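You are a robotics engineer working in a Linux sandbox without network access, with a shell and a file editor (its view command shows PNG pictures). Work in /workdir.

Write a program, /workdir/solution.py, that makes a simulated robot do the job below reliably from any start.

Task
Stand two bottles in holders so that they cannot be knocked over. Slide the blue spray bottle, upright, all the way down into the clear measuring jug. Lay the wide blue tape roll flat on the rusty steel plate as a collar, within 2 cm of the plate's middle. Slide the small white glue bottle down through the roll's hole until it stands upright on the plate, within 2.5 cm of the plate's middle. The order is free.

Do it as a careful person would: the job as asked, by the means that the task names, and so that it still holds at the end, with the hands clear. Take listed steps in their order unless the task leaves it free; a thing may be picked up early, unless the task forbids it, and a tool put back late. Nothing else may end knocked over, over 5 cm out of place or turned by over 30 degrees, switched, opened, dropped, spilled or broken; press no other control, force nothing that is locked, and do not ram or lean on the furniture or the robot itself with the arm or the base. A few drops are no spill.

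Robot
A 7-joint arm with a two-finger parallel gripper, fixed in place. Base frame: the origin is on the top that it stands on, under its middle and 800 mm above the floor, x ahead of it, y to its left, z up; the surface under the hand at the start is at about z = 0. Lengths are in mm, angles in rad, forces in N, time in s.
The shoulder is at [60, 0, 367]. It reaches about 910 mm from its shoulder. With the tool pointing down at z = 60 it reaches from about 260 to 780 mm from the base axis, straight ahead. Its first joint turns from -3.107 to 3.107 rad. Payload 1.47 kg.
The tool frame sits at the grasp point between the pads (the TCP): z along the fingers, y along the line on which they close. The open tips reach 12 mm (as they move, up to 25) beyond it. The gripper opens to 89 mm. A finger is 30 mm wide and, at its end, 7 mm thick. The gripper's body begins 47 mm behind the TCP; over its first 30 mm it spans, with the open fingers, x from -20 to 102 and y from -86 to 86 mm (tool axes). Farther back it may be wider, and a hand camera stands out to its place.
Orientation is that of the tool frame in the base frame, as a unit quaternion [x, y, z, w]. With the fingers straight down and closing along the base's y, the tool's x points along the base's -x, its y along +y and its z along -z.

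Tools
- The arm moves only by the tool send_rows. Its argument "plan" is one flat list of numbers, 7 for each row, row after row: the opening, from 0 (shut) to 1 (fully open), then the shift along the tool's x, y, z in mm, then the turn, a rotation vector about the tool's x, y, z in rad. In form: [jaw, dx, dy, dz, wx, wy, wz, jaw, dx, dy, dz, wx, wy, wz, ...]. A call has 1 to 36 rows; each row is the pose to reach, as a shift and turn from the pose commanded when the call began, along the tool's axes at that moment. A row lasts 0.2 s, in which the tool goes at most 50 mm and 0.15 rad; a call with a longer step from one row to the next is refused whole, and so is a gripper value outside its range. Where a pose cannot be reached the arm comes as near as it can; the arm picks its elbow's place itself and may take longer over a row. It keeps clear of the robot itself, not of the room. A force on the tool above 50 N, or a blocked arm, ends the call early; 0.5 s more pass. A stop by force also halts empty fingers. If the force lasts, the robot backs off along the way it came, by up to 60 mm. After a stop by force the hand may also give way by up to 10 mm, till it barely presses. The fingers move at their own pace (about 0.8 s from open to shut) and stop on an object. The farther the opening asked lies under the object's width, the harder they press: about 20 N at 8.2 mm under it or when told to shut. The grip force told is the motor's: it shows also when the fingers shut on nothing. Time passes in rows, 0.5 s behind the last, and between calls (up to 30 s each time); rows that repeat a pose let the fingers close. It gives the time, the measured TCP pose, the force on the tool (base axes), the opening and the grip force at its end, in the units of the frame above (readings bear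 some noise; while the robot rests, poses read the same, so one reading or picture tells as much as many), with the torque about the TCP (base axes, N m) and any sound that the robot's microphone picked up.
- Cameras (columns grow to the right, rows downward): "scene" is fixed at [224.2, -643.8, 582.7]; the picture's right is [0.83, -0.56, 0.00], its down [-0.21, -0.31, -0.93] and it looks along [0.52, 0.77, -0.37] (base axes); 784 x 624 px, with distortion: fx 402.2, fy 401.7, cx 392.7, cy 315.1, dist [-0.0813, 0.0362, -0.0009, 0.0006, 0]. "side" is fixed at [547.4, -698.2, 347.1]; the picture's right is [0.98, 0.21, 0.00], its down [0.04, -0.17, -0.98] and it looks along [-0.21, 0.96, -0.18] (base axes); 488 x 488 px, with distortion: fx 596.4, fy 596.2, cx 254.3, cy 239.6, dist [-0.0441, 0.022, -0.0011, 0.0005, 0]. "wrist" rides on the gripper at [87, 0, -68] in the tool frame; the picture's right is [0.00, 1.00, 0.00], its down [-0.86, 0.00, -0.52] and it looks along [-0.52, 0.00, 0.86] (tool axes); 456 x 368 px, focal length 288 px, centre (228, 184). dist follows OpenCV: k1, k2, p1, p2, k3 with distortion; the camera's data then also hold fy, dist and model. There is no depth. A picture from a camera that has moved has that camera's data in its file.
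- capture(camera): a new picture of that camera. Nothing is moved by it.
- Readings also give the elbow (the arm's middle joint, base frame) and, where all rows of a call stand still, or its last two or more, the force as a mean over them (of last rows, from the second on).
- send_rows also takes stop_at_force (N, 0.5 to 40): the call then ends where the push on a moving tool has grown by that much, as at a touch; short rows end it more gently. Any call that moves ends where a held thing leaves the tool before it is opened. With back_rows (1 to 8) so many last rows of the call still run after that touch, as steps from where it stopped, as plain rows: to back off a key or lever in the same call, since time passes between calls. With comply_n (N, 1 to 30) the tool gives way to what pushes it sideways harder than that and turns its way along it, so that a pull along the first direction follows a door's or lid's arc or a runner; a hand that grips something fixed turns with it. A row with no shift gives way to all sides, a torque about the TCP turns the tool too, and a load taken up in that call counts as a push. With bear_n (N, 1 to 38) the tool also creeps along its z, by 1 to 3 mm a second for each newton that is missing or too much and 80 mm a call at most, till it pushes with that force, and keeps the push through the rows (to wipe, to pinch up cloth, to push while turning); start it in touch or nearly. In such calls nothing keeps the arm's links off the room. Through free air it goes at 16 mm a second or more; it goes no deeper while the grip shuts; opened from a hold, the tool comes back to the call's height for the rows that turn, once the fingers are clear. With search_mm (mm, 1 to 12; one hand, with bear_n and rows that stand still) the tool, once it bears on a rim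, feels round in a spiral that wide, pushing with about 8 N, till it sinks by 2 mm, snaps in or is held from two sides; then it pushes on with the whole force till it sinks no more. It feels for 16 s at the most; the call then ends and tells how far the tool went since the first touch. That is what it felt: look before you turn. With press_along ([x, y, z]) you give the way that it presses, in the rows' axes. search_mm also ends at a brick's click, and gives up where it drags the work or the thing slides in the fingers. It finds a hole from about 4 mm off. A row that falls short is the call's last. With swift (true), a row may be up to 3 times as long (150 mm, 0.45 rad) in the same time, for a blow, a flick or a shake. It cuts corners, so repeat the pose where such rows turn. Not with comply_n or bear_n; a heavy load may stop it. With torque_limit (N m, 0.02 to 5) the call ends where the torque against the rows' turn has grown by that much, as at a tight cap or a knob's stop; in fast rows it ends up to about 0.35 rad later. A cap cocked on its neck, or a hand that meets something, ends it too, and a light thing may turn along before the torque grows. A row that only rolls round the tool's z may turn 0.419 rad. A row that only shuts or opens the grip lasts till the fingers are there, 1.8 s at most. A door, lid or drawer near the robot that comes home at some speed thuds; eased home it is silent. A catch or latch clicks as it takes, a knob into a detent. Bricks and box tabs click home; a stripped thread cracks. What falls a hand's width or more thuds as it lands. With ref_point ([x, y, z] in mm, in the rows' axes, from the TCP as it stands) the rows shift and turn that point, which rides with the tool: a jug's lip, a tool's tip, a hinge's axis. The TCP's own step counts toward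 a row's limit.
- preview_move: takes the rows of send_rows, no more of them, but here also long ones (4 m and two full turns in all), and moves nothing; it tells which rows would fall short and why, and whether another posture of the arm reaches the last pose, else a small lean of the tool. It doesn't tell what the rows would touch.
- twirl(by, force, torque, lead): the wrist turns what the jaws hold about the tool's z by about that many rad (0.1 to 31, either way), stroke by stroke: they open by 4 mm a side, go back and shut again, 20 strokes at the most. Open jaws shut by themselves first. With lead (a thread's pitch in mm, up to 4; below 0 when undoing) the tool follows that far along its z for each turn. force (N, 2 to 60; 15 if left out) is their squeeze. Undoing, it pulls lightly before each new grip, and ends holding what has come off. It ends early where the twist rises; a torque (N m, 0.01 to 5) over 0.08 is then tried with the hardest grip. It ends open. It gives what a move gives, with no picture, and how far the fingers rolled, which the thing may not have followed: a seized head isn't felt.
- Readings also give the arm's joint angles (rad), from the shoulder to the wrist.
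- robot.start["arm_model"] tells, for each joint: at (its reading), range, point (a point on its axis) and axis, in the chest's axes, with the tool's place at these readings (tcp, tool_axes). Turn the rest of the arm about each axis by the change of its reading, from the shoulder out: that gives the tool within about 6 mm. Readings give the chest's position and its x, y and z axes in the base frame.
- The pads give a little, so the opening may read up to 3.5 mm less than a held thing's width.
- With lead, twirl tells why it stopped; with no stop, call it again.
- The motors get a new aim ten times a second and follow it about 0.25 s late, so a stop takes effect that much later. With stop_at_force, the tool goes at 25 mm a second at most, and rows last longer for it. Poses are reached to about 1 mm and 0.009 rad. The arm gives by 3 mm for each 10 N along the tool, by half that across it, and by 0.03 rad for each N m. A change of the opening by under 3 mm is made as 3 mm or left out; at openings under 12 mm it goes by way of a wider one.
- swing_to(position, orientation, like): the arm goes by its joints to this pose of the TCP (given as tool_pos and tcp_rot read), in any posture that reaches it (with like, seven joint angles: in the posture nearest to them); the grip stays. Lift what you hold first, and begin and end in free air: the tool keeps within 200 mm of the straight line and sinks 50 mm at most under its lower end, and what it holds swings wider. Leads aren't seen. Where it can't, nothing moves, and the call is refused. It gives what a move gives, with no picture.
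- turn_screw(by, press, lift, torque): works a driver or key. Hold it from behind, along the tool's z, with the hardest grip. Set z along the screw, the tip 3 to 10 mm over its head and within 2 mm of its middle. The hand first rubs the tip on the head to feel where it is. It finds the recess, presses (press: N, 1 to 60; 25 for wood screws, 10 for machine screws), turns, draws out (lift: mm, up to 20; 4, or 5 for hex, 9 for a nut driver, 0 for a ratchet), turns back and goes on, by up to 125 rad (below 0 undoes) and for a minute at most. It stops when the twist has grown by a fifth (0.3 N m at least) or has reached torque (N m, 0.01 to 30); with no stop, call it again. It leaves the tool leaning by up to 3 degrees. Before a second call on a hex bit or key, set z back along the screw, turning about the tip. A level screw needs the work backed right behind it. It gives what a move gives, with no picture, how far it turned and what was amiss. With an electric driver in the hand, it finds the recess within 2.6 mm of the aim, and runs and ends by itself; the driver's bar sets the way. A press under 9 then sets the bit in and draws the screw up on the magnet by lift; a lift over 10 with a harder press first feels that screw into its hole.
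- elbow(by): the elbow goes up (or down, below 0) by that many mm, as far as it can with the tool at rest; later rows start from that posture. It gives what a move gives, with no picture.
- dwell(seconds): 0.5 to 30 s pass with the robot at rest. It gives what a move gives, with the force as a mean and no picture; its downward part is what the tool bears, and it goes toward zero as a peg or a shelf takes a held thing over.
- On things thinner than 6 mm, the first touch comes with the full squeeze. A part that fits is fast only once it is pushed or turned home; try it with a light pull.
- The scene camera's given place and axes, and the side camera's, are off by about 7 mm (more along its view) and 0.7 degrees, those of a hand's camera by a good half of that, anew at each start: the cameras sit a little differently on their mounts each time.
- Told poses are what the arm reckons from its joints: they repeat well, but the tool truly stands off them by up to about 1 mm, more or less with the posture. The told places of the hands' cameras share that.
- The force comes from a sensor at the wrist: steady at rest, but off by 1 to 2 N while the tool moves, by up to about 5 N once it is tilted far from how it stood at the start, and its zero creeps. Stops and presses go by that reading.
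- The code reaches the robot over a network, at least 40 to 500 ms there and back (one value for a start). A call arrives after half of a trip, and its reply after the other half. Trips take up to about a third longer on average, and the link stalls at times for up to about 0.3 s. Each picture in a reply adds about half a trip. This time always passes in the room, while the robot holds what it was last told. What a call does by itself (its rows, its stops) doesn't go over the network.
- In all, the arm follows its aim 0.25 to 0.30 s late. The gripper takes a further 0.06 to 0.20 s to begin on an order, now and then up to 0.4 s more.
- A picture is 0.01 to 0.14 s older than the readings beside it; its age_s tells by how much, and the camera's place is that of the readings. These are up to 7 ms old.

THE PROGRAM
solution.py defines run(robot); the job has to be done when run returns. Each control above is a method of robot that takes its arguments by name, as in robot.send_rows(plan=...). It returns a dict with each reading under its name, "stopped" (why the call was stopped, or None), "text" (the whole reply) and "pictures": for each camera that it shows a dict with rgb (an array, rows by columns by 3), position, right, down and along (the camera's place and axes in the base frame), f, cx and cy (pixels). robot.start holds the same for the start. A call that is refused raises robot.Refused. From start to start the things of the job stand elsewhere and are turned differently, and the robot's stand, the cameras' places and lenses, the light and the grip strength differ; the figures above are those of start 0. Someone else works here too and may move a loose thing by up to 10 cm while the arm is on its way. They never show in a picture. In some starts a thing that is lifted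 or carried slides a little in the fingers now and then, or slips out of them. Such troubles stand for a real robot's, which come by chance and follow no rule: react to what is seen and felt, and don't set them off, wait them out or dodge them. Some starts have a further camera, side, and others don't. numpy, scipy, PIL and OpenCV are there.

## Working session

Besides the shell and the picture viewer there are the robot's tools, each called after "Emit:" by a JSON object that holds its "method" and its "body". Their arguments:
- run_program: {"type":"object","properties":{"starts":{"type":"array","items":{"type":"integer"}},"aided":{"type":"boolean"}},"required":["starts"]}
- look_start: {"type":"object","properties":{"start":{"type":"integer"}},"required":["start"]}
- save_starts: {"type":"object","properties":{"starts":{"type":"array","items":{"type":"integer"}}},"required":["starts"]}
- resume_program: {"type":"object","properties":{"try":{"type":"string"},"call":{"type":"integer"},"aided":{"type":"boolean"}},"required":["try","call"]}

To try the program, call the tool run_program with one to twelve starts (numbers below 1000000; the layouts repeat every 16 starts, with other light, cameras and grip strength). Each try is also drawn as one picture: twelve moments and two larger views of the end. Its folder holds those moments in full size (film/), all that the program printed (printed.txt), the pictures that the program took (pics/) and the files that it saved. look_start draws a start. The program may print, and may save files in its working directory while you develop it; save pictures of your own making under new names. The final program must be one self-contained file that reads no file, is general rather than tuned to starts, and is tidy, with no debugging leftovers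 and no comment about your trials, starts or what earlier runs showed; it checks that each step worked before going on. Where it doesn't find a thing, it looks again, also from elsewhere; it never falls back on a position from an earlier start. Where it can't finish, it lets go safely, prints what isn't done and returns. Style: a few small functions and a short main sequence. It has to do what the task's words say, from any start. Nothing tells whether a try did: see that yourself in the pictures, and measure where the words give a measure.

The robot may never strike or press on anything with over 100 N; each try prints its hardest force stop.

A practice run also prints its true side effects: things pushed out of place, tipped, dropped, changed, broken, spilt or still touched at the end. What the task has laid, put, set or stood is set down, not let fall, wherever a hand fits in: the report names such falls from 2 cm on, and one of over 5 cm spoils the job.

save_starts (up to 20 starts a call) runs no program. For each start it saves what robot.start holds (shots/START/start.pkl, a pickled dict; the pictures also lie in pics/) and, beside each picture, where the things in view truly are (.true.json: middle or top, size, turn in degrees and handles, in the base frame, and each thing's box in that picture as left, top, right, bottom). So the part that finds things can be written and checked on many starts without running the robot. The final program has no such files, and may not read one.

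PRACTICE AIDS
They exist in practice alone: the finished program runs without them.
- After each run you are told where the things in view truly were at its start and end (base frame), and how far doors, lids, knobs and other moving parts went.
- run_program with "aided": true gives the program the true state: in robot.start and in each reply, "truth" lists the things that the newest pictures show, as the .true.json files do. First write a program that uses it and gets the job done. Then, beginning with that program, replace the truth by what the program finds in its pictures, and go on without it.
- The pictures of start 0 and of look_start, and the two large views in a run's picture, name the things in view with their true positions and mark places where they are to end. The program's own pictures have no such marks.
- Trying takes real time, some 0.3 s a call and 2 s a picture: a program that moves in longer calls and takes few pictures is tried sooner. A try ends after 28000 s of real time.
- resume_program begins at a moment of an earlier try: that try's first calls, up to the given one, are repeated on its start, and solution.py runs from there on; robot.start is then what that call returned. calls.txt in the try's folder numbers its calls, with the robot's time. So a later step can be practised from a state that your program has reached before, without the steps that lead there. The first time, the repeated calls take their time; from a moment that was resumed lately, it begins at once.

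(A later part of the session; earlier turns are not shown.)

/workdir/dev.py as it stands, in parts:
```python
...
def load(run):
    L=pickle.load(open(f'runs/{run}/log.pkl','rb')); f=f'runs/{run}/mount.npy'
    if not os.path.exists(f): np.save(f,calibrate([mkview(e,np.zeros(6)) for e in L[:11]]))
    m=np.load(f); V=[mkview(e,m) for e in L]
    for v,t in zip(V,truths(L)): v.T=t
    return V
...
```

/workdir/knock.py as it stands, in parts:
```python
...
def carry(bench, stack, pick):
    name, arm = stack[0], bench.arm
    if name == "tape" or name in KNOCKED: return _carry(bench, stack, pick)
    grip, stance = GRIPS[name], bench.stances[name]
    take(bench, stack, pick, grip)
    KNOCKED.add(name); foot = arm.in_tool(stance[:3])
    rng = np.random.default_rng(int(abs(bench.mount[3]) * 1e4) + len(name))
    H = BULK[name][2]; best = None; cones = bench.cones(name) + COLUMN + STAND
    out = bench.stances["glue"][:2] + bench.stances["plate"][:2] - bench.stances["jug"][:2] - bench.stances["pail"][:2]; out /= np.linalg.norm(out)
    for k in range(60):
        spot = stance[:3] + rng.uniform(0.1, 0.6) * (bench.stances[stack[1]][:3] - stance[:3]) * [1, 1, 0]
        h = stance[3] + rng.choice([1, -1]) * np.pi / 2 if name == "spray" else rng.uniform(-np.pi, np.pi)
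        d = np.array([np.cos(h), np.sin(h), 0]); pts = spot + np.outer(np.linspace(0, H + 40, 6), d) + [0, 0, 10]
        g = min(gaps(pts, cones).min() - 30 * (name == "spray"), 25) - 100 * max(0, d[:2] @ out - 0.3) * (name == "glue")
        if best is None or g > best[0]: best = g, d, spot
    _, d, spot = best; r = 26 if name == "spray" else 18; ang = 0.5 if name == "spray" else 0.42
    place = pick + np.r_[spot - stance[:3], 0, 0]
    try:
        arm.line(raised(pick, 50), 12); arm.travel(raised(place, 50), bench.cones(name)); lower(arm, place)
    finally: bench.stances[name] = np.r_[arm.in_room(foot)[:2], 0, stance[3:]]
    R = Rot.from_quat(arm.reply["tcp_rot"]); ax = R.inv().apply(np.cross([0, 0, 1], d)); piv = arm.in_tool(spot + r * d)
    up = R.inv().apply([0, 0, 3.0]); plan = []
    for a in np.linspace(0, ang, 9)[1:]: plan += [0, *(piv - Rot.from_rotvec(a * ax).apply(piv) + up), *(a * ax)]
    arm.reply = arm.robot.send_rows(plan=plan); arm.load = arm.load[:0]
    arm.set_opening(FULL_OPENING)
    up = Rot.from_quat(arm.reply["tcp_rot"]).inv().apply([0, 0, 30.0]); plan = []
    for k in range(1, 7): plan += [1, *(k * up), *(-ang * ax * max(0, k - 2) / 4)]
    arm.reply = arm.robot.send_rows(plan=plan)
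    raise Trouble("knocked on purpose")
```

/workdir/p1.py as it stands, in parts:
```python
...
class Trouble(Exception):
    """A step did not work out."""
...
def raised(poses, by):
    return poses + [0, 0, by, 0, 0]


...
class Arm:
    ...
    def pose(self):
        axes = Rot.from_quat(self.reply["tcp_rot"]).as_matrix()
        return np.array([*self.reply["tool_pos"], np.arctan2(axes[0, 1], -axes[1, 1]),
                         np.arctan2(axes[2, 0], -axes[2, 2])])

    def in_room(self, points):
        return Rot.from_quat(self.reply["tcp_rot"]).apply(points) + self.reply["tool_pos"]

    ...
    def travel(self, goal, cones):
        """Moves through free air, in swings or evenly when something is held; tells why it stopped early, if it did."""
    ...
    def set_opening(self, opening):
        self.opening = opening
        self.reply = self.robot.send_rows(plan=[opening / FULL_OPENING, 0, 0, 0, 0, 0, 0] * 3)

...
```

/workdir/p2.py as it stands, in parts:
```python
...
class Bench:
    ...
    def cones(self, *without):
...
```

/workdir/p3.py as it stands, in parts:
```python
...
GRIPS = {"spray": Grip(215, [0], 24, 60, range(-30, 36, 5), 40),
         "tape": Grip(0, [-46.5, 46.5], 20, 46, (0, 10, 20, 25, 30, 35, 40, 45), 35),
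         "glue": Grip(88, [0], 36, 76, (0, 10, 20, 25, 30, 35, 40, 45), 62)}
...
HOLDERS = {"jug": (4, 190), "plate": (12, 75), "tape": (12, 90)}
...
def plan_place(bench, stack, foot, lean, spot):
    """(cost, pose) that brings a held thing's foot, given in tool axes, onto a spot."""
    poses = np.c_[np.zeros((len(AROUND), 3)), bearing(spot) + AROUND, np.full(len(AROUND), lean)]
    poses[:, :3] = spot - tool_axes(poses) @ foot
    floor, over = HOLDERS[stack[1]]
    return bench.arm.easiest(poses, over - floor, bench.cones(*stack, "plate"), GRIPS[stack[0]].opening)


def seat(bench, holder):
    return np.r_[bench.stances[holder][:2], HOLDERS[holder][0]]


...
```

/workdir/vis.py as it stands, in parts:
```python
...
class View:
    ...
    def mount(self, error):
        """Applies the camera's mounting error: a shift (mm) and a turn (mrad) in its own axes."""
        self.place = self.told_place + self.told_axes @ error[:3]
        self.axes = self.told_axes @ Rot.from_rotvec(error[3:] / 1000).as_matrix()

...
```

```bash
cd /workdir; for f in runs/012*/dbg.txt; do grep -q "left the tool" $f && echo "== $f" && grep -v "^route\|^search_near\|^has_moved" $f | grep -B3 "left the tool" | sed 's/send_rows//; s/q=\[[^]]*\]//; s/: the held.*measured one//' | cut -c1-110; done; grep -c REFUSED runs/012*/dbg.txt | tr '\n' ' '; grep -h "^stand_up" runs/012*/dbg.txt | cut -c1-200; grep -h "^lower" runs/012*/dbg.txt | awk '{$1=$2=$3="";print}' | tr '\n' ';'
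```

```text
== runs/012_start19/dbg.txt
       t=117.9 [274.1, 130.0, 215.6]  F=[0.4, -0.2, 0.6] w=59.8  
       t=120.0 [274.1, 129.9, 215.2]  F=[1.0, -0.2, 0.6] w=24.1  
       t=122.0 [273.6, 129.7, 290.0]  F=[0.4, 0.1, -4.8] w=24.1  
       t=123.8 [274.3, 129.8, 347.2]  F=[0.4, 0.0, 0.0] w=0.0 stopped in row 4 
--
       t=220.7 [755.7, 209.9, 30.4]  F=[0.1, -0.1, 0.2] w=19.2  
       t=222.8 [754.6, 210.7, 103.7]  F=[0.1, -0.1, -1.2] w=19.2  
       t=224.8 [690.5, 276.6, 105.2]  F=[-0.1, 0.2, -0.3] w=19.2  
       t=226.3 [641.6, 314.1, 104.1]  F=[0.3, -0.3, 0.8] w=0.0 stopped in row 5 
--
       t=259.7 [710.5, 215.8, 27.3]  F=[0.1, -0.3, 0.5] w=45.8  
       t=261.6 [710.4, 216.1, 27.4]  F=[0.0, -0.4, 1.3] w=19.2  
       t=263.7 [709.9, 215.8, 102.5]  F=[0.2, 0.3, -0.6] w=19.2  
       t=265.0 [649.5, 250.8, 102.7]  F=[0.3, 0.0, 0.7] w=0.0 stopped in row 4 
== runs/012_start38/dbg.txt
       t=115.1 [498.7, 361.4, 215.2]  F=[0.2, 0.1, 0.1] w=59.8  
       t=117.2 [498.7, 361.5, 215.4]  F=[-0.2, 0.0, 0.2] w=24.1  
       t=119.2 [498.7, 360.9, 289.8]  F=[-0.1, 0.1, -5.3] w=24.1  
       t=121.6 [417.8, 302.7, 355.4]  F=[-0.1, 0.0, 0.1] w=0.0 stopped in row 6 thud
== runs/012_start42/dbg.txt
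       t=182.4 [701.3, 238.5, 27.4]  F=[0.1, -0.2, -0.3] w=45.6  
       t=184.3 [701.2, 238.5, 27.5]  F=[-0.3, -0.1, -0.4] w=20.1  
       t=186.3 [699.0, 237.5, 101.9]  F=[0.0, -0.1, -1.5] w=20.1  
       t=189.0 [607.6, 400.3, 102.5]  F=[0.4, 0.2, -0.5] w=0.0 stopped in row 9 
--
       t=277.7 [496.7, 326.8, 88.3]  F=[0.4, 0.0, -0.6] w=76.0  
       t=279.6 [496.8, 326.4, 88.5]  F=[0.3, -0.3, 0.0] w=35.6  
       t=281.6 [495.4, 327.3, 162.5]  F=[0.2, -0.4, -1.5] w=35.6  
       t=283.7 [535.2, 378.0, 168.4]  F=[0.3, 0.1, -0.4] w=0.0 stopped in row 7 
== runs/012_start44/dbg.txt
       t=178.6 [763.0, 181.4, 64.1]  F=[0.7, 0.3, 0.1] w=46.0  
       t=180.9 [762.4, 179.8, 29.3]  F=[0.8, 0.1, -0.2] w=46.0  
       t=183.6 [763.6, 180.0, 30.1]  F=[-0.2, 0.3, 1.3] w=20.7  
       t=185.4 [762.4, 181.4, 88.8]  F=[1.0, 0.4, -0.3] w=0.0 stopped in row 6 
== runs/012_start45/dbg.txt
       t=146.2 [517.6, 236.8, 403.4]  F=[-0.2, -0.3, -5.4] w=24.1  
       t=148.2 [578.7, 148.7, 445.3]  F=[-0.5, -0.4, -5.6] w=22.7  
       t=149.5 [579.0, 149.7, 406.3]  F=[-0.1, -0.1, -5.0] w=22.7  
       t=156.8 [580.0, 149.9, 268.9]  F=[-0.1, -0.4, -0.1] w=0.0 stopped in row 8 
--
       t=178.3 [572.7, 151.5, 256.1]  F=[-0.3, -0.3, 0.3] w=59.9  
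       t=181.6 [572.2, 150.5, 216.1]  F=[-0.3, -0.3, 0.0] w=59.9  
       t=184.5 [572.2, 150.7, 216.4]  F=[-0.6, -0.6, 0.3] w=24.1  
       t=186.3 [572.8, 151.2, 278.4]  F=[-0.4, -0.2, 0.1] w=0.0 stopped in row 6 
runs/012_start19/dbg.txt:0 runs/012_start24/dbg.txt:0 runs/012_start27/dbg.txt:0 runs/012_start38/dbg.txt:0 runs/012_start41/dbg.txt:0 runs/012_start42/dbg.txt:0 runs/012_start44/dbg.txt:0 runs/012_start45/dbg.txt:0    True [ 0.36 -0.2 9.13 0. 0. ];   True [0.02 0.31 0.53 0.01 0. ];   True [0.65 0.04 0.02 0. 0. ];   True [ 0.45 0.86 0.47 -0. 0. ];   True [ 0.25 0.11 0.2 -0. -0. ];   True [ 0.76 0.38 -0.09 0. 0. ];   True [ 0.15 -0.82 1.21 -0. -0. ];   True [-0.11 -0.42 5.09 -0. -0. ];   True [-0.29 -0.26 5.13 0.01 -0. ];   True [-0.41 0.34 32.62 0. -0. ];   True [0.3 0.4 0.15 0. 0. ];   True [-0.39 -0.36 7.92 0. 0. ];   True [ 0.23 0.18 0.31 -0. 0. ];   True [ 0.63 -0.07 0.22 -0. -0. ];   True [ 0.91 0.74 0.24 0.01 -0. ];   True [ 0.22 -0.97 6.34 -0. -0. ];   True [ 0.19 0.49 0.49 -0. 0. ];   True [ 0.45 0. 0.41 -0. 0. ];   True [ 0.13 -0.18 5.51 -0. 0. ];   True [-0.13 0.31 0.18 0. 0. ];   True [ 0.79 0.33 -0.39 -0. -0. ];   True [ 0.19 -0.03 -2.27 0. 0. ];   True [-0.19 0.16 1. -0. 0. ];   True [ 0.26 0.43 0.21 0. -0. ];
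```

```bash
cd /workdir && cat > drop.py <<'EOF'


# ======== development: lets the first delivery of each thing end in a drop over its holder's rim
_deliver, DROPPED = deliver, set()
def deliver(bench, stack, foot):
    arm, (name, holder) = bench.arm, stack[:2]
    if name in DROPPED: return _deliver(bench, stack, foot)
    rng = np.random.default_rng(int(abs(bench.mount[3]) * 1e4) + len(name))
    place = plan_place(bench, stack, foot, arm.pose[4], seat(bench, holder))[1]
    back = arm.in_room(foot)[:2] - seat(bench, holder)[:2]
    place[:2] += back / np.linalg.norm(back) * rng.uniform(*{"spray": (25, 90), "tape": (40, 110), "glue": (28, 75)}[name])
    arm.travel(raised(place, HOLDERS[holder][1] - HOLDERS[holder][0]), bench.cones(name))
    DROPPED.add(name); arm.load = arm.load[:0]; arm.set_opening(GRIPS[name].opening)
    raise Trouble("dropped on purpose")
EOF
cat p1.py p2.py p3.py drop.py dbg.py > solution.py; python -c "import solution"
```

```text
(no output)
```

Emit:
{"method": "run_program", "body": {"starts": [16,17,20,23], "aided": true}}

```text
start 16: the program ran to its end; ended at 807 s after 498 calls; force stops 0; side effects: none; picture: runs/013_start16/film.png
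truly, at the start (base frame, mm): spray bottle middle [315.0, 193.0, 112.0], turned 27.0 degrees; measuring jug middle [614.0, 112.0, 73.0], turned -85.0 degrees; masking tape middle [486.0, 291.0, 13.0], turned -53.0 degrees; steel plate middle [542.0, 542.0, 6.0], turned -170.0 degrees; glue bottle middle [443.0, 392.0, 62.0], turned 155.0 degrees; spray bottle trigger middle [287.0, 179.0, 180.0], turned to -0.0 degrees (shut 0.0, open 20.0); rubber stamp middle [453.0, -71.0, 39.0], turned -157.0 degrees; lot card middle [385.0, 39.0, 1.0], turned -118.0 degrees; tape measure middle [530.0, -177.0, 33.0], turned -115.0 degrees; ink pad middle [297.0, -113.0, 8.0], turned -135.0 degrees; bolt middle [385.0, -187.0, 9.0], turned -130.0 degrees; motorcycle battery middle [417.0, -276.0, 61.0], turned -135.0 degrees; bolt middle [301.0, -258.0, 9.0], turned -165.0 degrees; yellow charging connector middle [614.0, -274.0, 17.0], turned -135.0 degrees
truly, at the end (base frame, mm): spray bottle middle [605.0, 127.0, 116.0], turned 13.0 degrees; measuring jug middle [613.0, 112.0, 73.0], turned -85.0 degrees; masking tape middle [490.0, 378.0, 13.0], turned -105.0 degrees; steel plate middle [542.0, 542.0, 6.0], turned -170.0 degrees; glue bottle middle [484.0, 360.0, 62.0], turned 123.0 degrees; spray bottle trigger middle [575.0, 120.0, 184.0], turned to -0.0 degrees (shut 0.0, open 20.0); pail handle middle [776.0, 524.0, 223.0], turned to -0.0 degrees (shut 0.0, open 237.0); rubber stamp middle [453.0, -71.0, 39.0], turned -157.0 degrees; lot card middle [385.0, 39.0, 1.0], turned -118.0 degrees
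truly, parts that move: spray bottle trigger turns from 0 (shut) to 20 (open) degrees: -0 at the start, -0 to -0 on the way, -0 at the end; pail handle turns from 0 (shut) to 237 (open) degrees: -0 at the start, -0 to -0 on the way, -0 at the end
spray: dropped on purpose
tape: dropped on purpose
glue: dropped on purpose
glue: the hand met something on its way down
glue: the hand met something on its way down
Not done: glue to tape (too many attempts)

start 17: the program ran to its end; ended at 599 s after 396 calls; force stops 0; side effects: lot card was pushed out of place; picture: runs/013_start17/film.png
truly, at the start (base frame, mm): spray bottle middle [246.0, 149.0, 112.0], turned -9.0 degrees; measuring jug middle [648.0, 34.0, 73.0], turned -79.0 degrees; masking tape middle [821.0, 203.0, 13.0], turned 11.0 degrees; steel plate middle [596.0, 441.0, 6.0], turned 113.0 degrees; glue bottle middle [327.0, 233.0, 62.0], turned -125.0 degrees; tape measure middle [530.0, -177.0, 33.0], turned -115.0 degrees; rubber stamp middle [453.0, -71.0, 39.0], turned -157.0 degrees; motorcycle battery middle [417.0, -276.0, 61.0], turned -135.0 degrees; bolt middle [385.0, -187.0, 9.0], turned -130.0 degrees; yellow charging connector middle [614.0, -274.0, 17.0], turned -135.0 degrees; bolt middle [301.0, -258.0, 9.0], turned -165.0 degrees; lot card middle [385.0, 39.0, 1.0], turned -118.0 degrees; ink pad middle [297.0, -113.0, 8.0], turned -135.0 degrees; charging lead middle [688.0, -378.0, 5.0]; sanding block middle [513.0, -456.0, 15.0], turned -85.0 degrees; spray bottle trigger middle [216.0, 154.0, 180.0], turned to -0.0 degrees (shut 0.0, open 20.0)
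truly, at the end (base frame, mm): spray bottle middle [227.0, 70.0, 22.0], turned -70.0 degrees; measuring jug middle [659.0, 32.0, 73.0], turned -82.0 degrees; masking tape middle [597.0, 441.0, 25.0], turned -20.0 degrees; steel plate middle [596.0, 441.0, 6.0], turned 113.0 degrees; glue bottle middle [597.0, 440.0, 74.0], turned 48.0 degrees; rubber stamp middle [453.0, -71.0, 39.0], turned -157.0 degrees; tape measure middle [530.0, -177.0, 33.0], turned -115.0 degrees; lot card middle [352.0, 43.0, 1.0], turned -70.0 degrees
truly, parts that move: spray bottle trigger turns from 0 (shut) to 20 (open) degrees: -0 at the start, -0 to -0 on the way, -0 at the end; pail handle turns from 0 (shut) to 237 (open) degrees: -0 at the start, -0 to -0 on the way, -0 at the end; front green latch turns from 0 (shut) to 180 (open) degrees: -0 at the start, -0 to -0 on the way, -0 at the end
spray: dropped on purpose
tape: it has been moved
tape: dropped on purpose
glue: dropped on purpose
glue: it slipped out of the fingers
Not done: spray to jug (it lies out of reach)

start 20: the program ran to its end; ended at 478 s after 277 calls; force stops 0; side effects: white bottle tipped; jug tipped; jug was pushed out of place; picture: runs/013_start20/film.png
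truly, at the start (base frame, mm): spray bottle middle [218.0, 179.0, 112.0], turned -152.0 degrees; measuring jug middle [675.0, 99.0, 73.0], turned -70.0 degrees; masking tape middle [808.0, 361.0, 13.0], turned -7.0 degrees; steel plate middle [649.0, 573.0, 6.0], turned -46.0 degrees; glue bottle middle [469.0, 564.0, 62.0], turned 140.0 degrees; spray bottle trigger middle [245.0, 194.0, 180.0], turned to -0.0 degrees (shut 0.0, open 20.0); lot card middle [385.0, 110.0, 1.0], turned -118.0 degrees
truly, at the end (base frame, mm): spray bottle middle [846.0, 49.0, 23.0], turned -94.0 degrees; measuring jug middle [655.0, 71.0, 48.0], turned -114.0 degrees; masking tape middle [652.0, 572.0, 25.0], turned -16.0 degrees; steel plate middle [649.0, 573.0, 6.0], turned -46.0 degrees; glue bottle middle [675.0, 583.0, 52.0], turned -145.0 degrees
truly, parts that move: spray bottle trigger turns from 0 (shut) to 20 (open) degrees: -0 at the start, -0 to -0 on the way, -0 at the end; pail handle turns from 0 (shut) to 237 (open) degrees: -0 at the start, -0 to -0 on the way, -0 at the end; front green latch turns from 0 (shut) to 180 (open) degrees: -0 at the start, -0 to -0 on the way, -0 at the end
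spray: dropped on purpose
tape: dropped on purpose
glue: dropped on purpose
Not done: spray to jug (the jug is nowhere to be seen)
Not done: glue to tape (it lies out of reach)

start 23: the program ran to its end; ended at 740 s after 449 calls; force stops 0; side effects: jug tipped; stamp tipped; lot card was pushed out of place; stamp was pushed out of place; jug was pushed out of place; ink pad was pushed out of place; picture: runs/013_start23/film.png
truly, at the start (base frame, mm): spray bottle middle [351.0, 308.0, 112.0], turned -155.0 degrees; measuring jug middle [620.0, 41.0, 73.0], turned 133.0 degrees; masking tape middle [672.0, 321.0, 13.0], turned -1.0 degrees; steel plate middle [588.0, 648.0, 6.0], turned 41.0 degrees; glue bottle middle [336.0, 467.0, 62.0], turned 42.0 degrees; spray bottle trigger middle [379.0, 321.0, 180.0], turned to -0.0 degrees (shut 0.0, open 20.0); lot card middle [421.0, 74.0, 1.0], turned -118.0 degrees
truly, at the end (base frame, mm): spray bottle middle [341.0, -80.0, 22.0], turned 148.0 degrees; measuring jug middle [528.0, 70.0, 48.0], turned 129.0 degrees; masking tape middle [590.0, 648.0, 25.0], turned -54.0 degrees; steel plate middle [588.0, 648.0, 6.0], turned 41.0 degrees; glue bottle middle [592.0, 649.0, 74.0], turned 133.0 degrees
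truly, parts that move: spray bottle trigger turns from 0 (shut) to 20 (open) degrees: -0 at the start, -0 to -0 on the way, -0 at the end; pail handle turns from 0 (shut) to 237 (open) degrees: -0 at the start, -0 to -0 on the way, -0 at the end
spray: dropped on purpose
tape: dropped on purpose
glue: dropped on purpose
glue: it could not be set down at the tape
glue: it could not be set down at the tape
Not done: spray to jug (the jug is nowhere to be seen)
```

```bash
cd /workdir && f(){ grep "^search_near\|^stand_up\|^lower\|^plan_pick\|^has_moved.*True" runs/013_start$1/dbg.txt | sed 's/search_near/sn/; s/ [0-9.]*s / /; s/  */ /g' | cut -c1-150; }; echo 16; f 16 | sed -n '/^sn \[4[0-9]\]/,$p' | grep -v "plate 0" | head -42; echo 17; f 17 | grep "spray" | head -24
```

```text
16
plan_pick [41] ('tape', 'plate') [544.34 444.25 35.27 0.99 0. ]
sn [42] tape 0.67 [505.16 471.33 9.8 0.43 -0.06 0.18] err [ 0.2 4.3 13.8]
sn [43] tape 0.55 [505.21 471.2 9.81 0.43 -0.06 0.17] err [ 0.2 4.2 13.8]
lower [45] True [ 0.36 0.05 8.67 -0. -0.01]
sn [47] tape 0.76 [537.26 546.86 14.87 -0.59 0.03 -0.02] err [-0.7 1.9 2.9]
sn [49] glue 0.56 [442.32 392.59 0.04 0. 0. 0. ] err [-0.7 0.6 0. ]
sn [51] tape 0.73 [537.01 545.75 11.77 -0.59 0.02 -0.04] err [-1. 0.7 -0.2]
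plan_pick [51] ('glue', 'tape', 'plate') [442.32 392.59 88.04 2.37 0.17]
sn [52] glue 0.51 [441.24 393.03 0.13 0. 0. 0. ] err [-1.8 1. 0.1]
sn [53] glue 0.34 [441.06 392.95 0.67 0. 0. 0. ] err [-1.9 1. 0.7]
sn [55] glue 0.63 [520.42 518.89 31.06 1. 1.29 0. ] err [-31.6 -48.1 20.1]
sn [57] tape 0.7 [537.08 546.21 12.56 -0.59 0.03 -0.03] err [-0.9 0.2 0.6]
sn [58] glue 0.53 [520.28 517.21 27.17 1.02 1.3 0. ] err [-31.7 -49.8 16.2]
sn [60] glue 0.64 [522.76 519.63 29.25 1.02 1.25 0. ] err [-30.2 -48.4 18.2]
sn [60] tape 0.71 [538.27 547.87 11.99 0. 0.01 0.01] err [-0.7 0.9 -0. ]
sn [61] glue 0.61 [522.06 518.84 27.51 1.02 1.28 0. ] err [-30.9 -49.2 16.5]
sn [62] glue 0.48 [523.58 520.15 30.26 1.03 1.29 0. ] err [-31.4 -49.8 19.3]
stand_up [62] ('glue', 'tape', 'plate') [555.26 573.11 50.24 1.02 0.35] [525.33 506.53 78.18 1.55 1.6 ] [530. 539. 7. 2.13 68. ]
sn [64] glue 0.55 [515.86 486.58 13.52 1.31 0.94 0. ] err [-14.1 -52.4 6.5]
sn [64] tape 0.73 [522.23 515.8 14.75 0. 0.04 0.02] err [-0.8 1.8 2.7]
sn [65] glue 0.52 [510.85 474.43 17.16 1.29 1.07 0. ] err [-19.2 -64.6 10.2]
sn [66] glue 0.28 [509.45 487.79 15.19 1.23 1.15 0. ] err [-21.6 -52.2 8.2]
stand_up [66] ('glue', 'tape', 'plate') [529.65 538.15 52.34 1.31 0.17] [514.16 480.22 65.39 1.31 1.12] [514. 494. -4. 1.92 58. ]
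sn [68] glue 0.62 [505.38 450.92 10.93 1.38 0.89 0. ] err [ -8.6 -43.1 14.9]
sn [68] tape 0.74 [508.43 472.65 12.03 0. 0.04 -0.03] err [-0.6 1.6 0. ]
sn [71] glue 0.54 [501.99 442.57 7.87 1.36 0.99 0. ] err [-12. -51.4 11.9]
sn [72] glue 0.62 [501.87 442.52 13.21 1.34 1.01 0. ] err [-13.1 -52.5 17.2]
stand_up [72] ('glue', 'tape', 'plate') [515.21 501.28 52.44 1.38 0. ] [504.55 446.7 64.07 1.38 0.89] [509. 464. -5. 2.01 57. ]
sn [74] glue 0.49 [500.45 427.66 7.33 1.34 0.79 0. ] err [ -8.6 -36.3 12.3]
sn [74] tape 0.74 [501.44 445.86 7.85 0. 0.07 0.12] err [-1.6 2.9 9.9]
sn [77] glue 0.39 [496.31 422.69 2.28 1.29 0.87 0. ] err [-12.7 -41.3 7.3]
sn [78] glue 0.17 [504.24 437.64 5.94 1.39 0.81 0. ] err [ -4.8 -28.4 10.9]
stand_up [78] ('glue', 'tape', 'plate') [511.4 473.29 53.74 1.34 0. ] [500.11 426.24 62.16 1.34 0.79] [503. 429. -7. 2.57 69. ]
sn [80] glue 0.57 [488.54 373.06 20.71 1.32 1.42 0. ] err [-14.5 -55.9 27.7]
sn [80] tape 0.74 [496.34 405.94 0.65 0. -0.01 0.02] err [0.3 1.9 0.7]
sn [83] glue 0.42 [486.07 367.28 11.34 1.33 1.28 0. ] err [-16.9 -61.7 18.3]
sn [85] glue 0.67 [489.85 374.01 11.55 1.33 1.21 0. ] err [-14.2 -56. 18.6]
sn [85] tape 0.74 [497.06 407.25 0.2 0. 0. -0. ] err [0.1 1.3 0.2]
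sn [88] glue 0.58 [488.7 371.91 13.16 1.32 1.24 0. ] err [-15.3 -58.1 20.2]
sn [89] glue 0.37 [488.51 369.21 12.19 1.33 1.26 0. ] err [-17.5 -62.8 19.2]
stand_up [89] ('glue', 'tape', 'plate') [504.7 433.83 35.15 1.33 0. ] [488.24 367.55 64.12 1.33 1.21] [484. 360. 0. 2.15 0. ]
sn [91] spray 0.5 [613.34 130.2 3.14 0.23 0. 0. ] err [ 0.5 1.4 -0.9]
17
sn [12] spray 0.43 [254.33 149.08 0.23 -0.15 0. 0. ] err [0.4 1.3 0.2]
plan_pick [14] ('spray', 'jug') [254.33 149.08 215.23 -0.15 0. ]
sn [15] spray 0.4 [257.4 148.89 1.57 -0.16 0. 0. ] err [3.5 1.1 1.6]
sn [16] spray 0.28 [255.82 149.99 5.13 -0.2 0. 0. ] err [1.9 2.2 5.1]
sn [18] spray 0.17 [448.5 -26.18 36.18 4.13 0. 1.65] err [218.8 -88.7 51.2]
sn [31] spray 0.42 [331.6 102.12 28.05 5.05 0. 1.65] err [101.9 39.6 43. ]
sn [88] spray 0.43 [334.23 102.09 30.97 5.05 0. 1.65] err [104.5 39.6 46. ]
```

```bash
cd /workdir && wc -l p1.py p2.py p3.py && cat p1.py
```

```text
  246 p1.py
  311 p2.py
  218 p3.py
  775 total
"""Stands the spray bottle in the jug, lays the tape roll on the steel plate and stands the glue bottle in the roll.

All things are found by fitting their outlines in pictures of the hand camera.
A pose of the tool is (x, y, z, yaw, lean): the jaws close level, and the fingers lean toward yaw.
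A stance of a thing is (x, y, z, yaw, pitch, roll) of the middle of its foot.
"""
from collections import namedtuple

import cv2
import numpy as np
from scipy.optimize import least_squares
from scipy.spatial.transform import Rotation as Rot


class Trouble(Exception):
    """A step did not work out."""


def expect_no(trouble):
    if trouble:
        raise Trouble(trouble)


# ---------------------------------------------------------------- geometry

def combinations(*choices):
    return np.stack(np.meshgrid(*choices, indexing="ij"), -1).reshape(-1, len(choices)).astype(float)


def rings(*levels):
    """Points on level circles, each given as (radius, z)."""
    angle = np.linspace(0, 2 * np.pi, 32, endpoint=False)
    return np.vstack([np.c_[r * np.cos(angle), r * np.sin(angle), np.full(32, z)] for r, z in levels])


def wrap(angle):
    return (angle + np.pi) % (2 * np.pi) - np.pi


def bearing(point):
    """Direction of a point as seen from the arm's first joint."""
    return np.arctan2(point[..., 1], point[..., 0] - SHOULDER_X)


def apart(a, b):
    return np.hypot(a[..., 0] - b[..., 0], a[..., 1] - b[..., 1])


def raised(poses, by):
    return poses + [0, 0, by, 0, 0]


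def round_base(reach, angle, z, yaw, lean):
    """Poses from distance and direction about the first joint, with yaw counted from that direction."""
    return np.c_[SHOULDER_X + reach * np.cos(angle), reach * np.sin(angle), z, angle + yaw, lean]


def tool_axes(poses):
    yaw, lean = poses[..., 3], poses[..., 4]
    return Rot.from_euler("ZYX", np.stack([yaw, -lean, np.full_like(yaw, np.pi)], -1)).as_matrix()


def thing_axes(stances):
    return Rot.from_euler("ZYX", stances[..., 3:]).as_matrix()


def placed(points, stances):
    return points @ np.swapaxes(thing_axes(stances), -1, -2) + stances[..., None, :3]


def tilt(stance):
    return np.arccos(thing_axes(stance)[2, 2].clip(-1, 1))


def gaps(points, cones):
    """Distance of each point from the nearest upright cone (x, y, radius at the foot, at the top, height)."""
    x, y, foot, top, height = np.array(cones, np.float32).T
    points = np.float32(points)[..., None]
    out = np.hypot(points[..., 0, :] - x, points[..., 1, :] - y) - foot
    out -= (top - foot) * np.clip(points[..., 2, :] / height, 0, 1)
    over = points[..., 2, :] - height
    return (np.hypot(np.maximum(out, 0), np.maximum(over, 0)) + np.minimum(np.maximum(out, over), 0)).min(-1)


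# ---------------------------------------------------------------- the robot

SHOULDER_X, FULL_OPENING, MOST_ROWS = 60.0, 89.0, 36
CAMERA_PLACE, CAMERA_AXIS = np.array([87.0, 0, -66]), np.array([-0.52, 0, 0.854])
# Balls (x, y, z, radius) that cover the hand without its fingers, in tool axes.
HAND = np.array([(0, y, z, r) for y in (-25, 25) for z, r in ((-78, 34), (-125, 38))]
                + [(0, -70, -68, 18), (0, 70, -68, 18), (0, 0, -175, 44), (0, 0, -235, 46),
                   (-42, 0, -103, 26), (92, 0, -82, 26), (58, 0, -112, 14)], float)
# Cones that cover the robot's column, and its stand.
COLUMN = [(60, 0, 70, 70, 400)]
STAND = [(-95, 172, 32, 32, 1500), (40, 180, 48, 48, 100)] + [(105, y, 45, 45, 100) for y in range(-80, 190, 53)]


class Arm:
    """Kinematics, judged poses and guarded moves."""

    def __init__(self, robot):
        self.robot, self.reply = robot, robot.start
        model = robot.start["arm_model"]
        chest, origin = np.array(robot.start["chest axes"]), np.array(robot.start["chest position"])
        self.zero, (self.low, self.high) = np.array(model["at"]), np.array(model["range"]).T
        self.points, self.axes = model["point"] @ chest + origin, model["axis"] @ chest
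        self.tcp, self.tool = model["tcp"] @ chest + origin, (model["tool_axes"] @ chest).T
        self.opening = FULL_OPENING
        self.load = np.zeros((0, 3))  # points of the held thing, in tool axes

    @property
    def pose(self):
        axes = Rot.from_quat(self.reply["tcp_rot"]).as_matrix()
        return np.array([*self.reply["tool_pos"], np.arctan2(axes[0, 1], -axes[1, 1]),
                         np.arctan2(axes[2, 0], -axes[2, 2])])

    def in_room(self, points):
        return Rot.from_quat(self.reply["tcp_rot"]).apply(points) + self.reply["tool_pos"]

    def in_tool(self, points):
        return Rot.from_quat(self.reply["tcp_rot"]).inv().apply(points - self.reply["tool_pos"])

    def forward(self, joints):
        turn, shift, points, axes = np.tile(np.eye(3), (len(joints), 1, 1)), 0, [], []
        for i in range(7):
            points.append(turn @ self.points[i] + shift)
            axes.append(turn @ self.axes[i])
            turn = turn @ Rot.from_rotvec(np.outer(joints[:, i] - self.zero[i], self.axes[i])).as_matrix()
            shift = points[-1] - turn @ self.points[i]
        return turn @ self.tcp + shift, turn @ self.tool, np.stack(points, 1), np.stack(axes, 1)

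    def inverse(self, poses):
        """Elbow-up joint angles for the poses, and by how much each pose is missed."""
        goal, rest = tool_axes(poses), np.tile([0, 0.2, 0, 1.9, 0, 1.1, 0], (len(poses), 1))
        rest[:, 0] = bearing(poses)
        rest[:, 6] = wrap(rest[:, 0] - poses[:, 3])
        joints, low, high = rest.copy(), self.low + 0.06, self.high - 0.06
        for pull in np.r_[np.full(20, 0.3), np.zeros(14)]:
            tcp, tool, points, axes = self.forward(joints)
            turn = Rot.from_matrix(goal @ tool.transpose(0, 2, 1)).as_rotvec()
            miss = np.hstack([(poses[:, :3] - tcp) / 300, turn])[..., None]
            rates = np.concatenate([np.cross(axes, tcp[:, None] - points) / 300, axes], 2)
            rates[:, 6] *= np.abs(joints[:, 6:]) < high[6] - 1e-6
            jacobian = rates.transpose(0, 2, 1)
            drift = (pull * (rest - joints) * [0, 0, 1, 0, 0.3, 0, 0])[..., None]
            damped = jacobian @ rates + (0.03 * pull + 3e-4) * np.eye(6)
            step = (drift + rates @ np.linalg.solve(damped, miss - jacobian @ drift))[..., 0]
            joints = np.clip(joints + step / np.maximum(1, np.abs(step).max(1, keepdims=True) / 0.3), low, high)
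        return joints, 300 * np.linalg.norm(miss, axis=(1, 2))

    def tightness(self, joints, cones, opening):
        """Grows steeply as the forearm, the hand or its load come near the cones or the bench, or the arm leans back."""
        tcp, tool, points, _ = self.forward(joints)
        fingers = [(0, side * (opening / 2 + 6), z, 17) for side in (-1, 1) for z in (5, -25)]
        balls = np.vstack([HAND, fingers, np.pad(self.load[::4], ((0, 0), (0, 1)))])
        hand = tcp[:, None] + balls[:, :3] @ tool.transpose(0, 2, 1)
        along = np.linspace(0.4, 1, 5)[:, None]
        forearm = points[:, 3:4] * (1 - along) + points[:, 5:6] * along
        least = np.hstack([gaps(hand, cones + STAND + COLUMN) - balls[:, 3], gaps(forearm, cones + STAND) - 62,
                           gaps(forearm, COLUMN) - 32, hand[:, :len(HAND), 2] - HAND[:, 3] + 15, forearm[..., 2] - 62])
        return (np.maximum(0, 45 - least.min(1)) / 25) ** 3 + 10 * np.maximum(0, -0.7 - joints[:, 1]) ** 2

    def cost(self, poses, cones, opening):
        """How awkward each pose is: 100 or more where it is out of reach."""
        joints, miss = self.inverse(poses)
        near_limit = np.maximum(0, 0.35 - np.minimum(joints - self.low, self.high - joints)).sum(1)
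        stretched = np.maximum(0, 1.1 - joints[:, 3])
        straight_wrist = np.maximum(0, 0.5 - joints[:, 5])
        twisted = np.abs(joints) @ [0, 0, 0.5, 0, 0.2, 0, 0.1] + 0.1 * np.abs(joints[:, 6] - self.reply["joint angles"][6])
        return (np.where(miss > 0.7, 100 + miss, 0) + self.tightness(joints, cones, opening)
                + 4 * near_limit + 3 * stretched ** 2 + straight_wrist + twisted)

    def easiest(self, poses, rise, cones, opening):
        """(cost, pose) of the pose that is easiest to come down to from that much higher."""
        cost = self.cost(np.vstack([poses, raised(poses, rise)]), cones, opening).reshape(2, -1).max(0)
        return cost.min(), poses[cost.argmin()]

    def route(self, goal, cones):
        """Poses and joint angles along three legs: up, round the base and down, as high and wide as need be."""
        ends = np.array([self.pose, goal])
        first, last = np.c_[np.hypot(ends[:, 0] - SHOULDER_X, ends[:, 1]), bearing(ends), ends[:, 2],
                            wrap(ends[:, 3] - bearing(ends)), ends[:, 4]]
        rises, best = (0, 40, 90, 170, 300), (np.inf,)
        for bulge in (0, -60, 60, -130, -220):
            detours, ways = combinations(rises, rises), []
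            for early, late in detours:
                across = np.linspace(raised(first, early), raised(last, late), 15)
                across[:, 0] += bulge * np.sin(np.linspace(0, np.pi, 15))
                ways.append(np.vstack([raised(first, early / 2), across, raised(last, late / 2), last]))
            poses = round_base(*np.vstack(ways).T)
            joints, miss = self.inverse(poses)
            cost = self.tightness(joints, cones, max(self.opening, self.reply["grip_width"])) + np.minimum(miss, 30) / 3
            cost = cost.reshape(len(ways), -1).sum(1) + detours.sum(1) / (40 if len(self.load) else 150) + abs(bulge) / 100
            if cost.min() < best[0]:
                best = cost.min(), np.split(poses, len(ways))[cost.argmin()], np.split(joints, len(ways))[cost.argmin()]
            if best[0] < 2:
                break
        return best[1:]

    def line(self, goal, step=22.0, **guards):
        """Goes straight to the pose; tells why it stopped early, if it did."""
        for _ in range(5):
            turn = Rot.from_quat(self.reply["tcp_rot"]).inv() * Rot.from_matrix(tool_axes(goal))
            way = np.r_[self.in_tool(goal[:3]), turn.as_rotvec()]
            count = int(max(np.linalg.norm(way[:3]) / step, turn.magnitude() / 0.1)) + 1
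            plan = [(self.opening / FULL_OPENING, *way * (row + 1) / count) for row in range(min(count, MOST_ROWS))]
            self.reply = self.robot.send_rows(plan=np.ravel(plan).tolist(), **guards)
            self.check_load()
            if self.reply["stopped"] or count <= MOST_ROWS:
                break
        return self.reply["stopped"]

    def swing(self, pose, joints):
        """Goes by the joints, which settles the elbow's place; straight, where that is refused."""
        try:
            self.reply = self.robot.swing_to(position=pose[:3].tolist(), like=joints.tolist(),
                                             orientation=Rot.from_matrix(tool_axes(pose)).as_quat().tolist())
        except self.robot.Refused:
            return self.line(pose)
        self.check_load()
        return self.reply["stopped"]

    def travel(self, goal, cones):
        """Moves through free air, in swings or evenly when something is held; tells why it stopped early, if it did."""
        poses, path = self.route(goal, cones)
        for i, (pose, joints) in enumerate(zip(poses, path)):
            if i + 1 < len(poses):
                here, ahead = pose[:3] - self.pose[:3], poses[i + 1, :3] - self.pose[:3]
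                length, turn = np.linalg.norm(ahead), np.abs(path[i + 1] - self.reply["joint angles"]).max()
                if np.linalg.norm(np.cross(here, ahead)) < 8 * (length + 1) and length < 200 and turn < 0.8:
                    continue
            stopped = self.line(pose) if len(self.load) else self.swing(pose, joints)
            if not stopped and np.abs(joints - self.reply["joint angles"]).max() > 0.4:
                stopped = self.swing(pose, joints)
            if stopped:
                return stopped
        return "the arm fell short" if np.linalg.norm(self.pose[:3] - goal[:3]) > 8 else None

    def set_opening(self, opening):
        self.opening = opening
        self.reply = self.robot.send_rows(plan=[opening / FULL_OPENING, 0, 0, 0, 0, 0, 0] * 3)

    def check_load(self):
        if len(self.load) and self.reply["grip_width"] < 8:
            self.load = self.load[:0]
            raise Trouble("it slipped out of the fingers")
```

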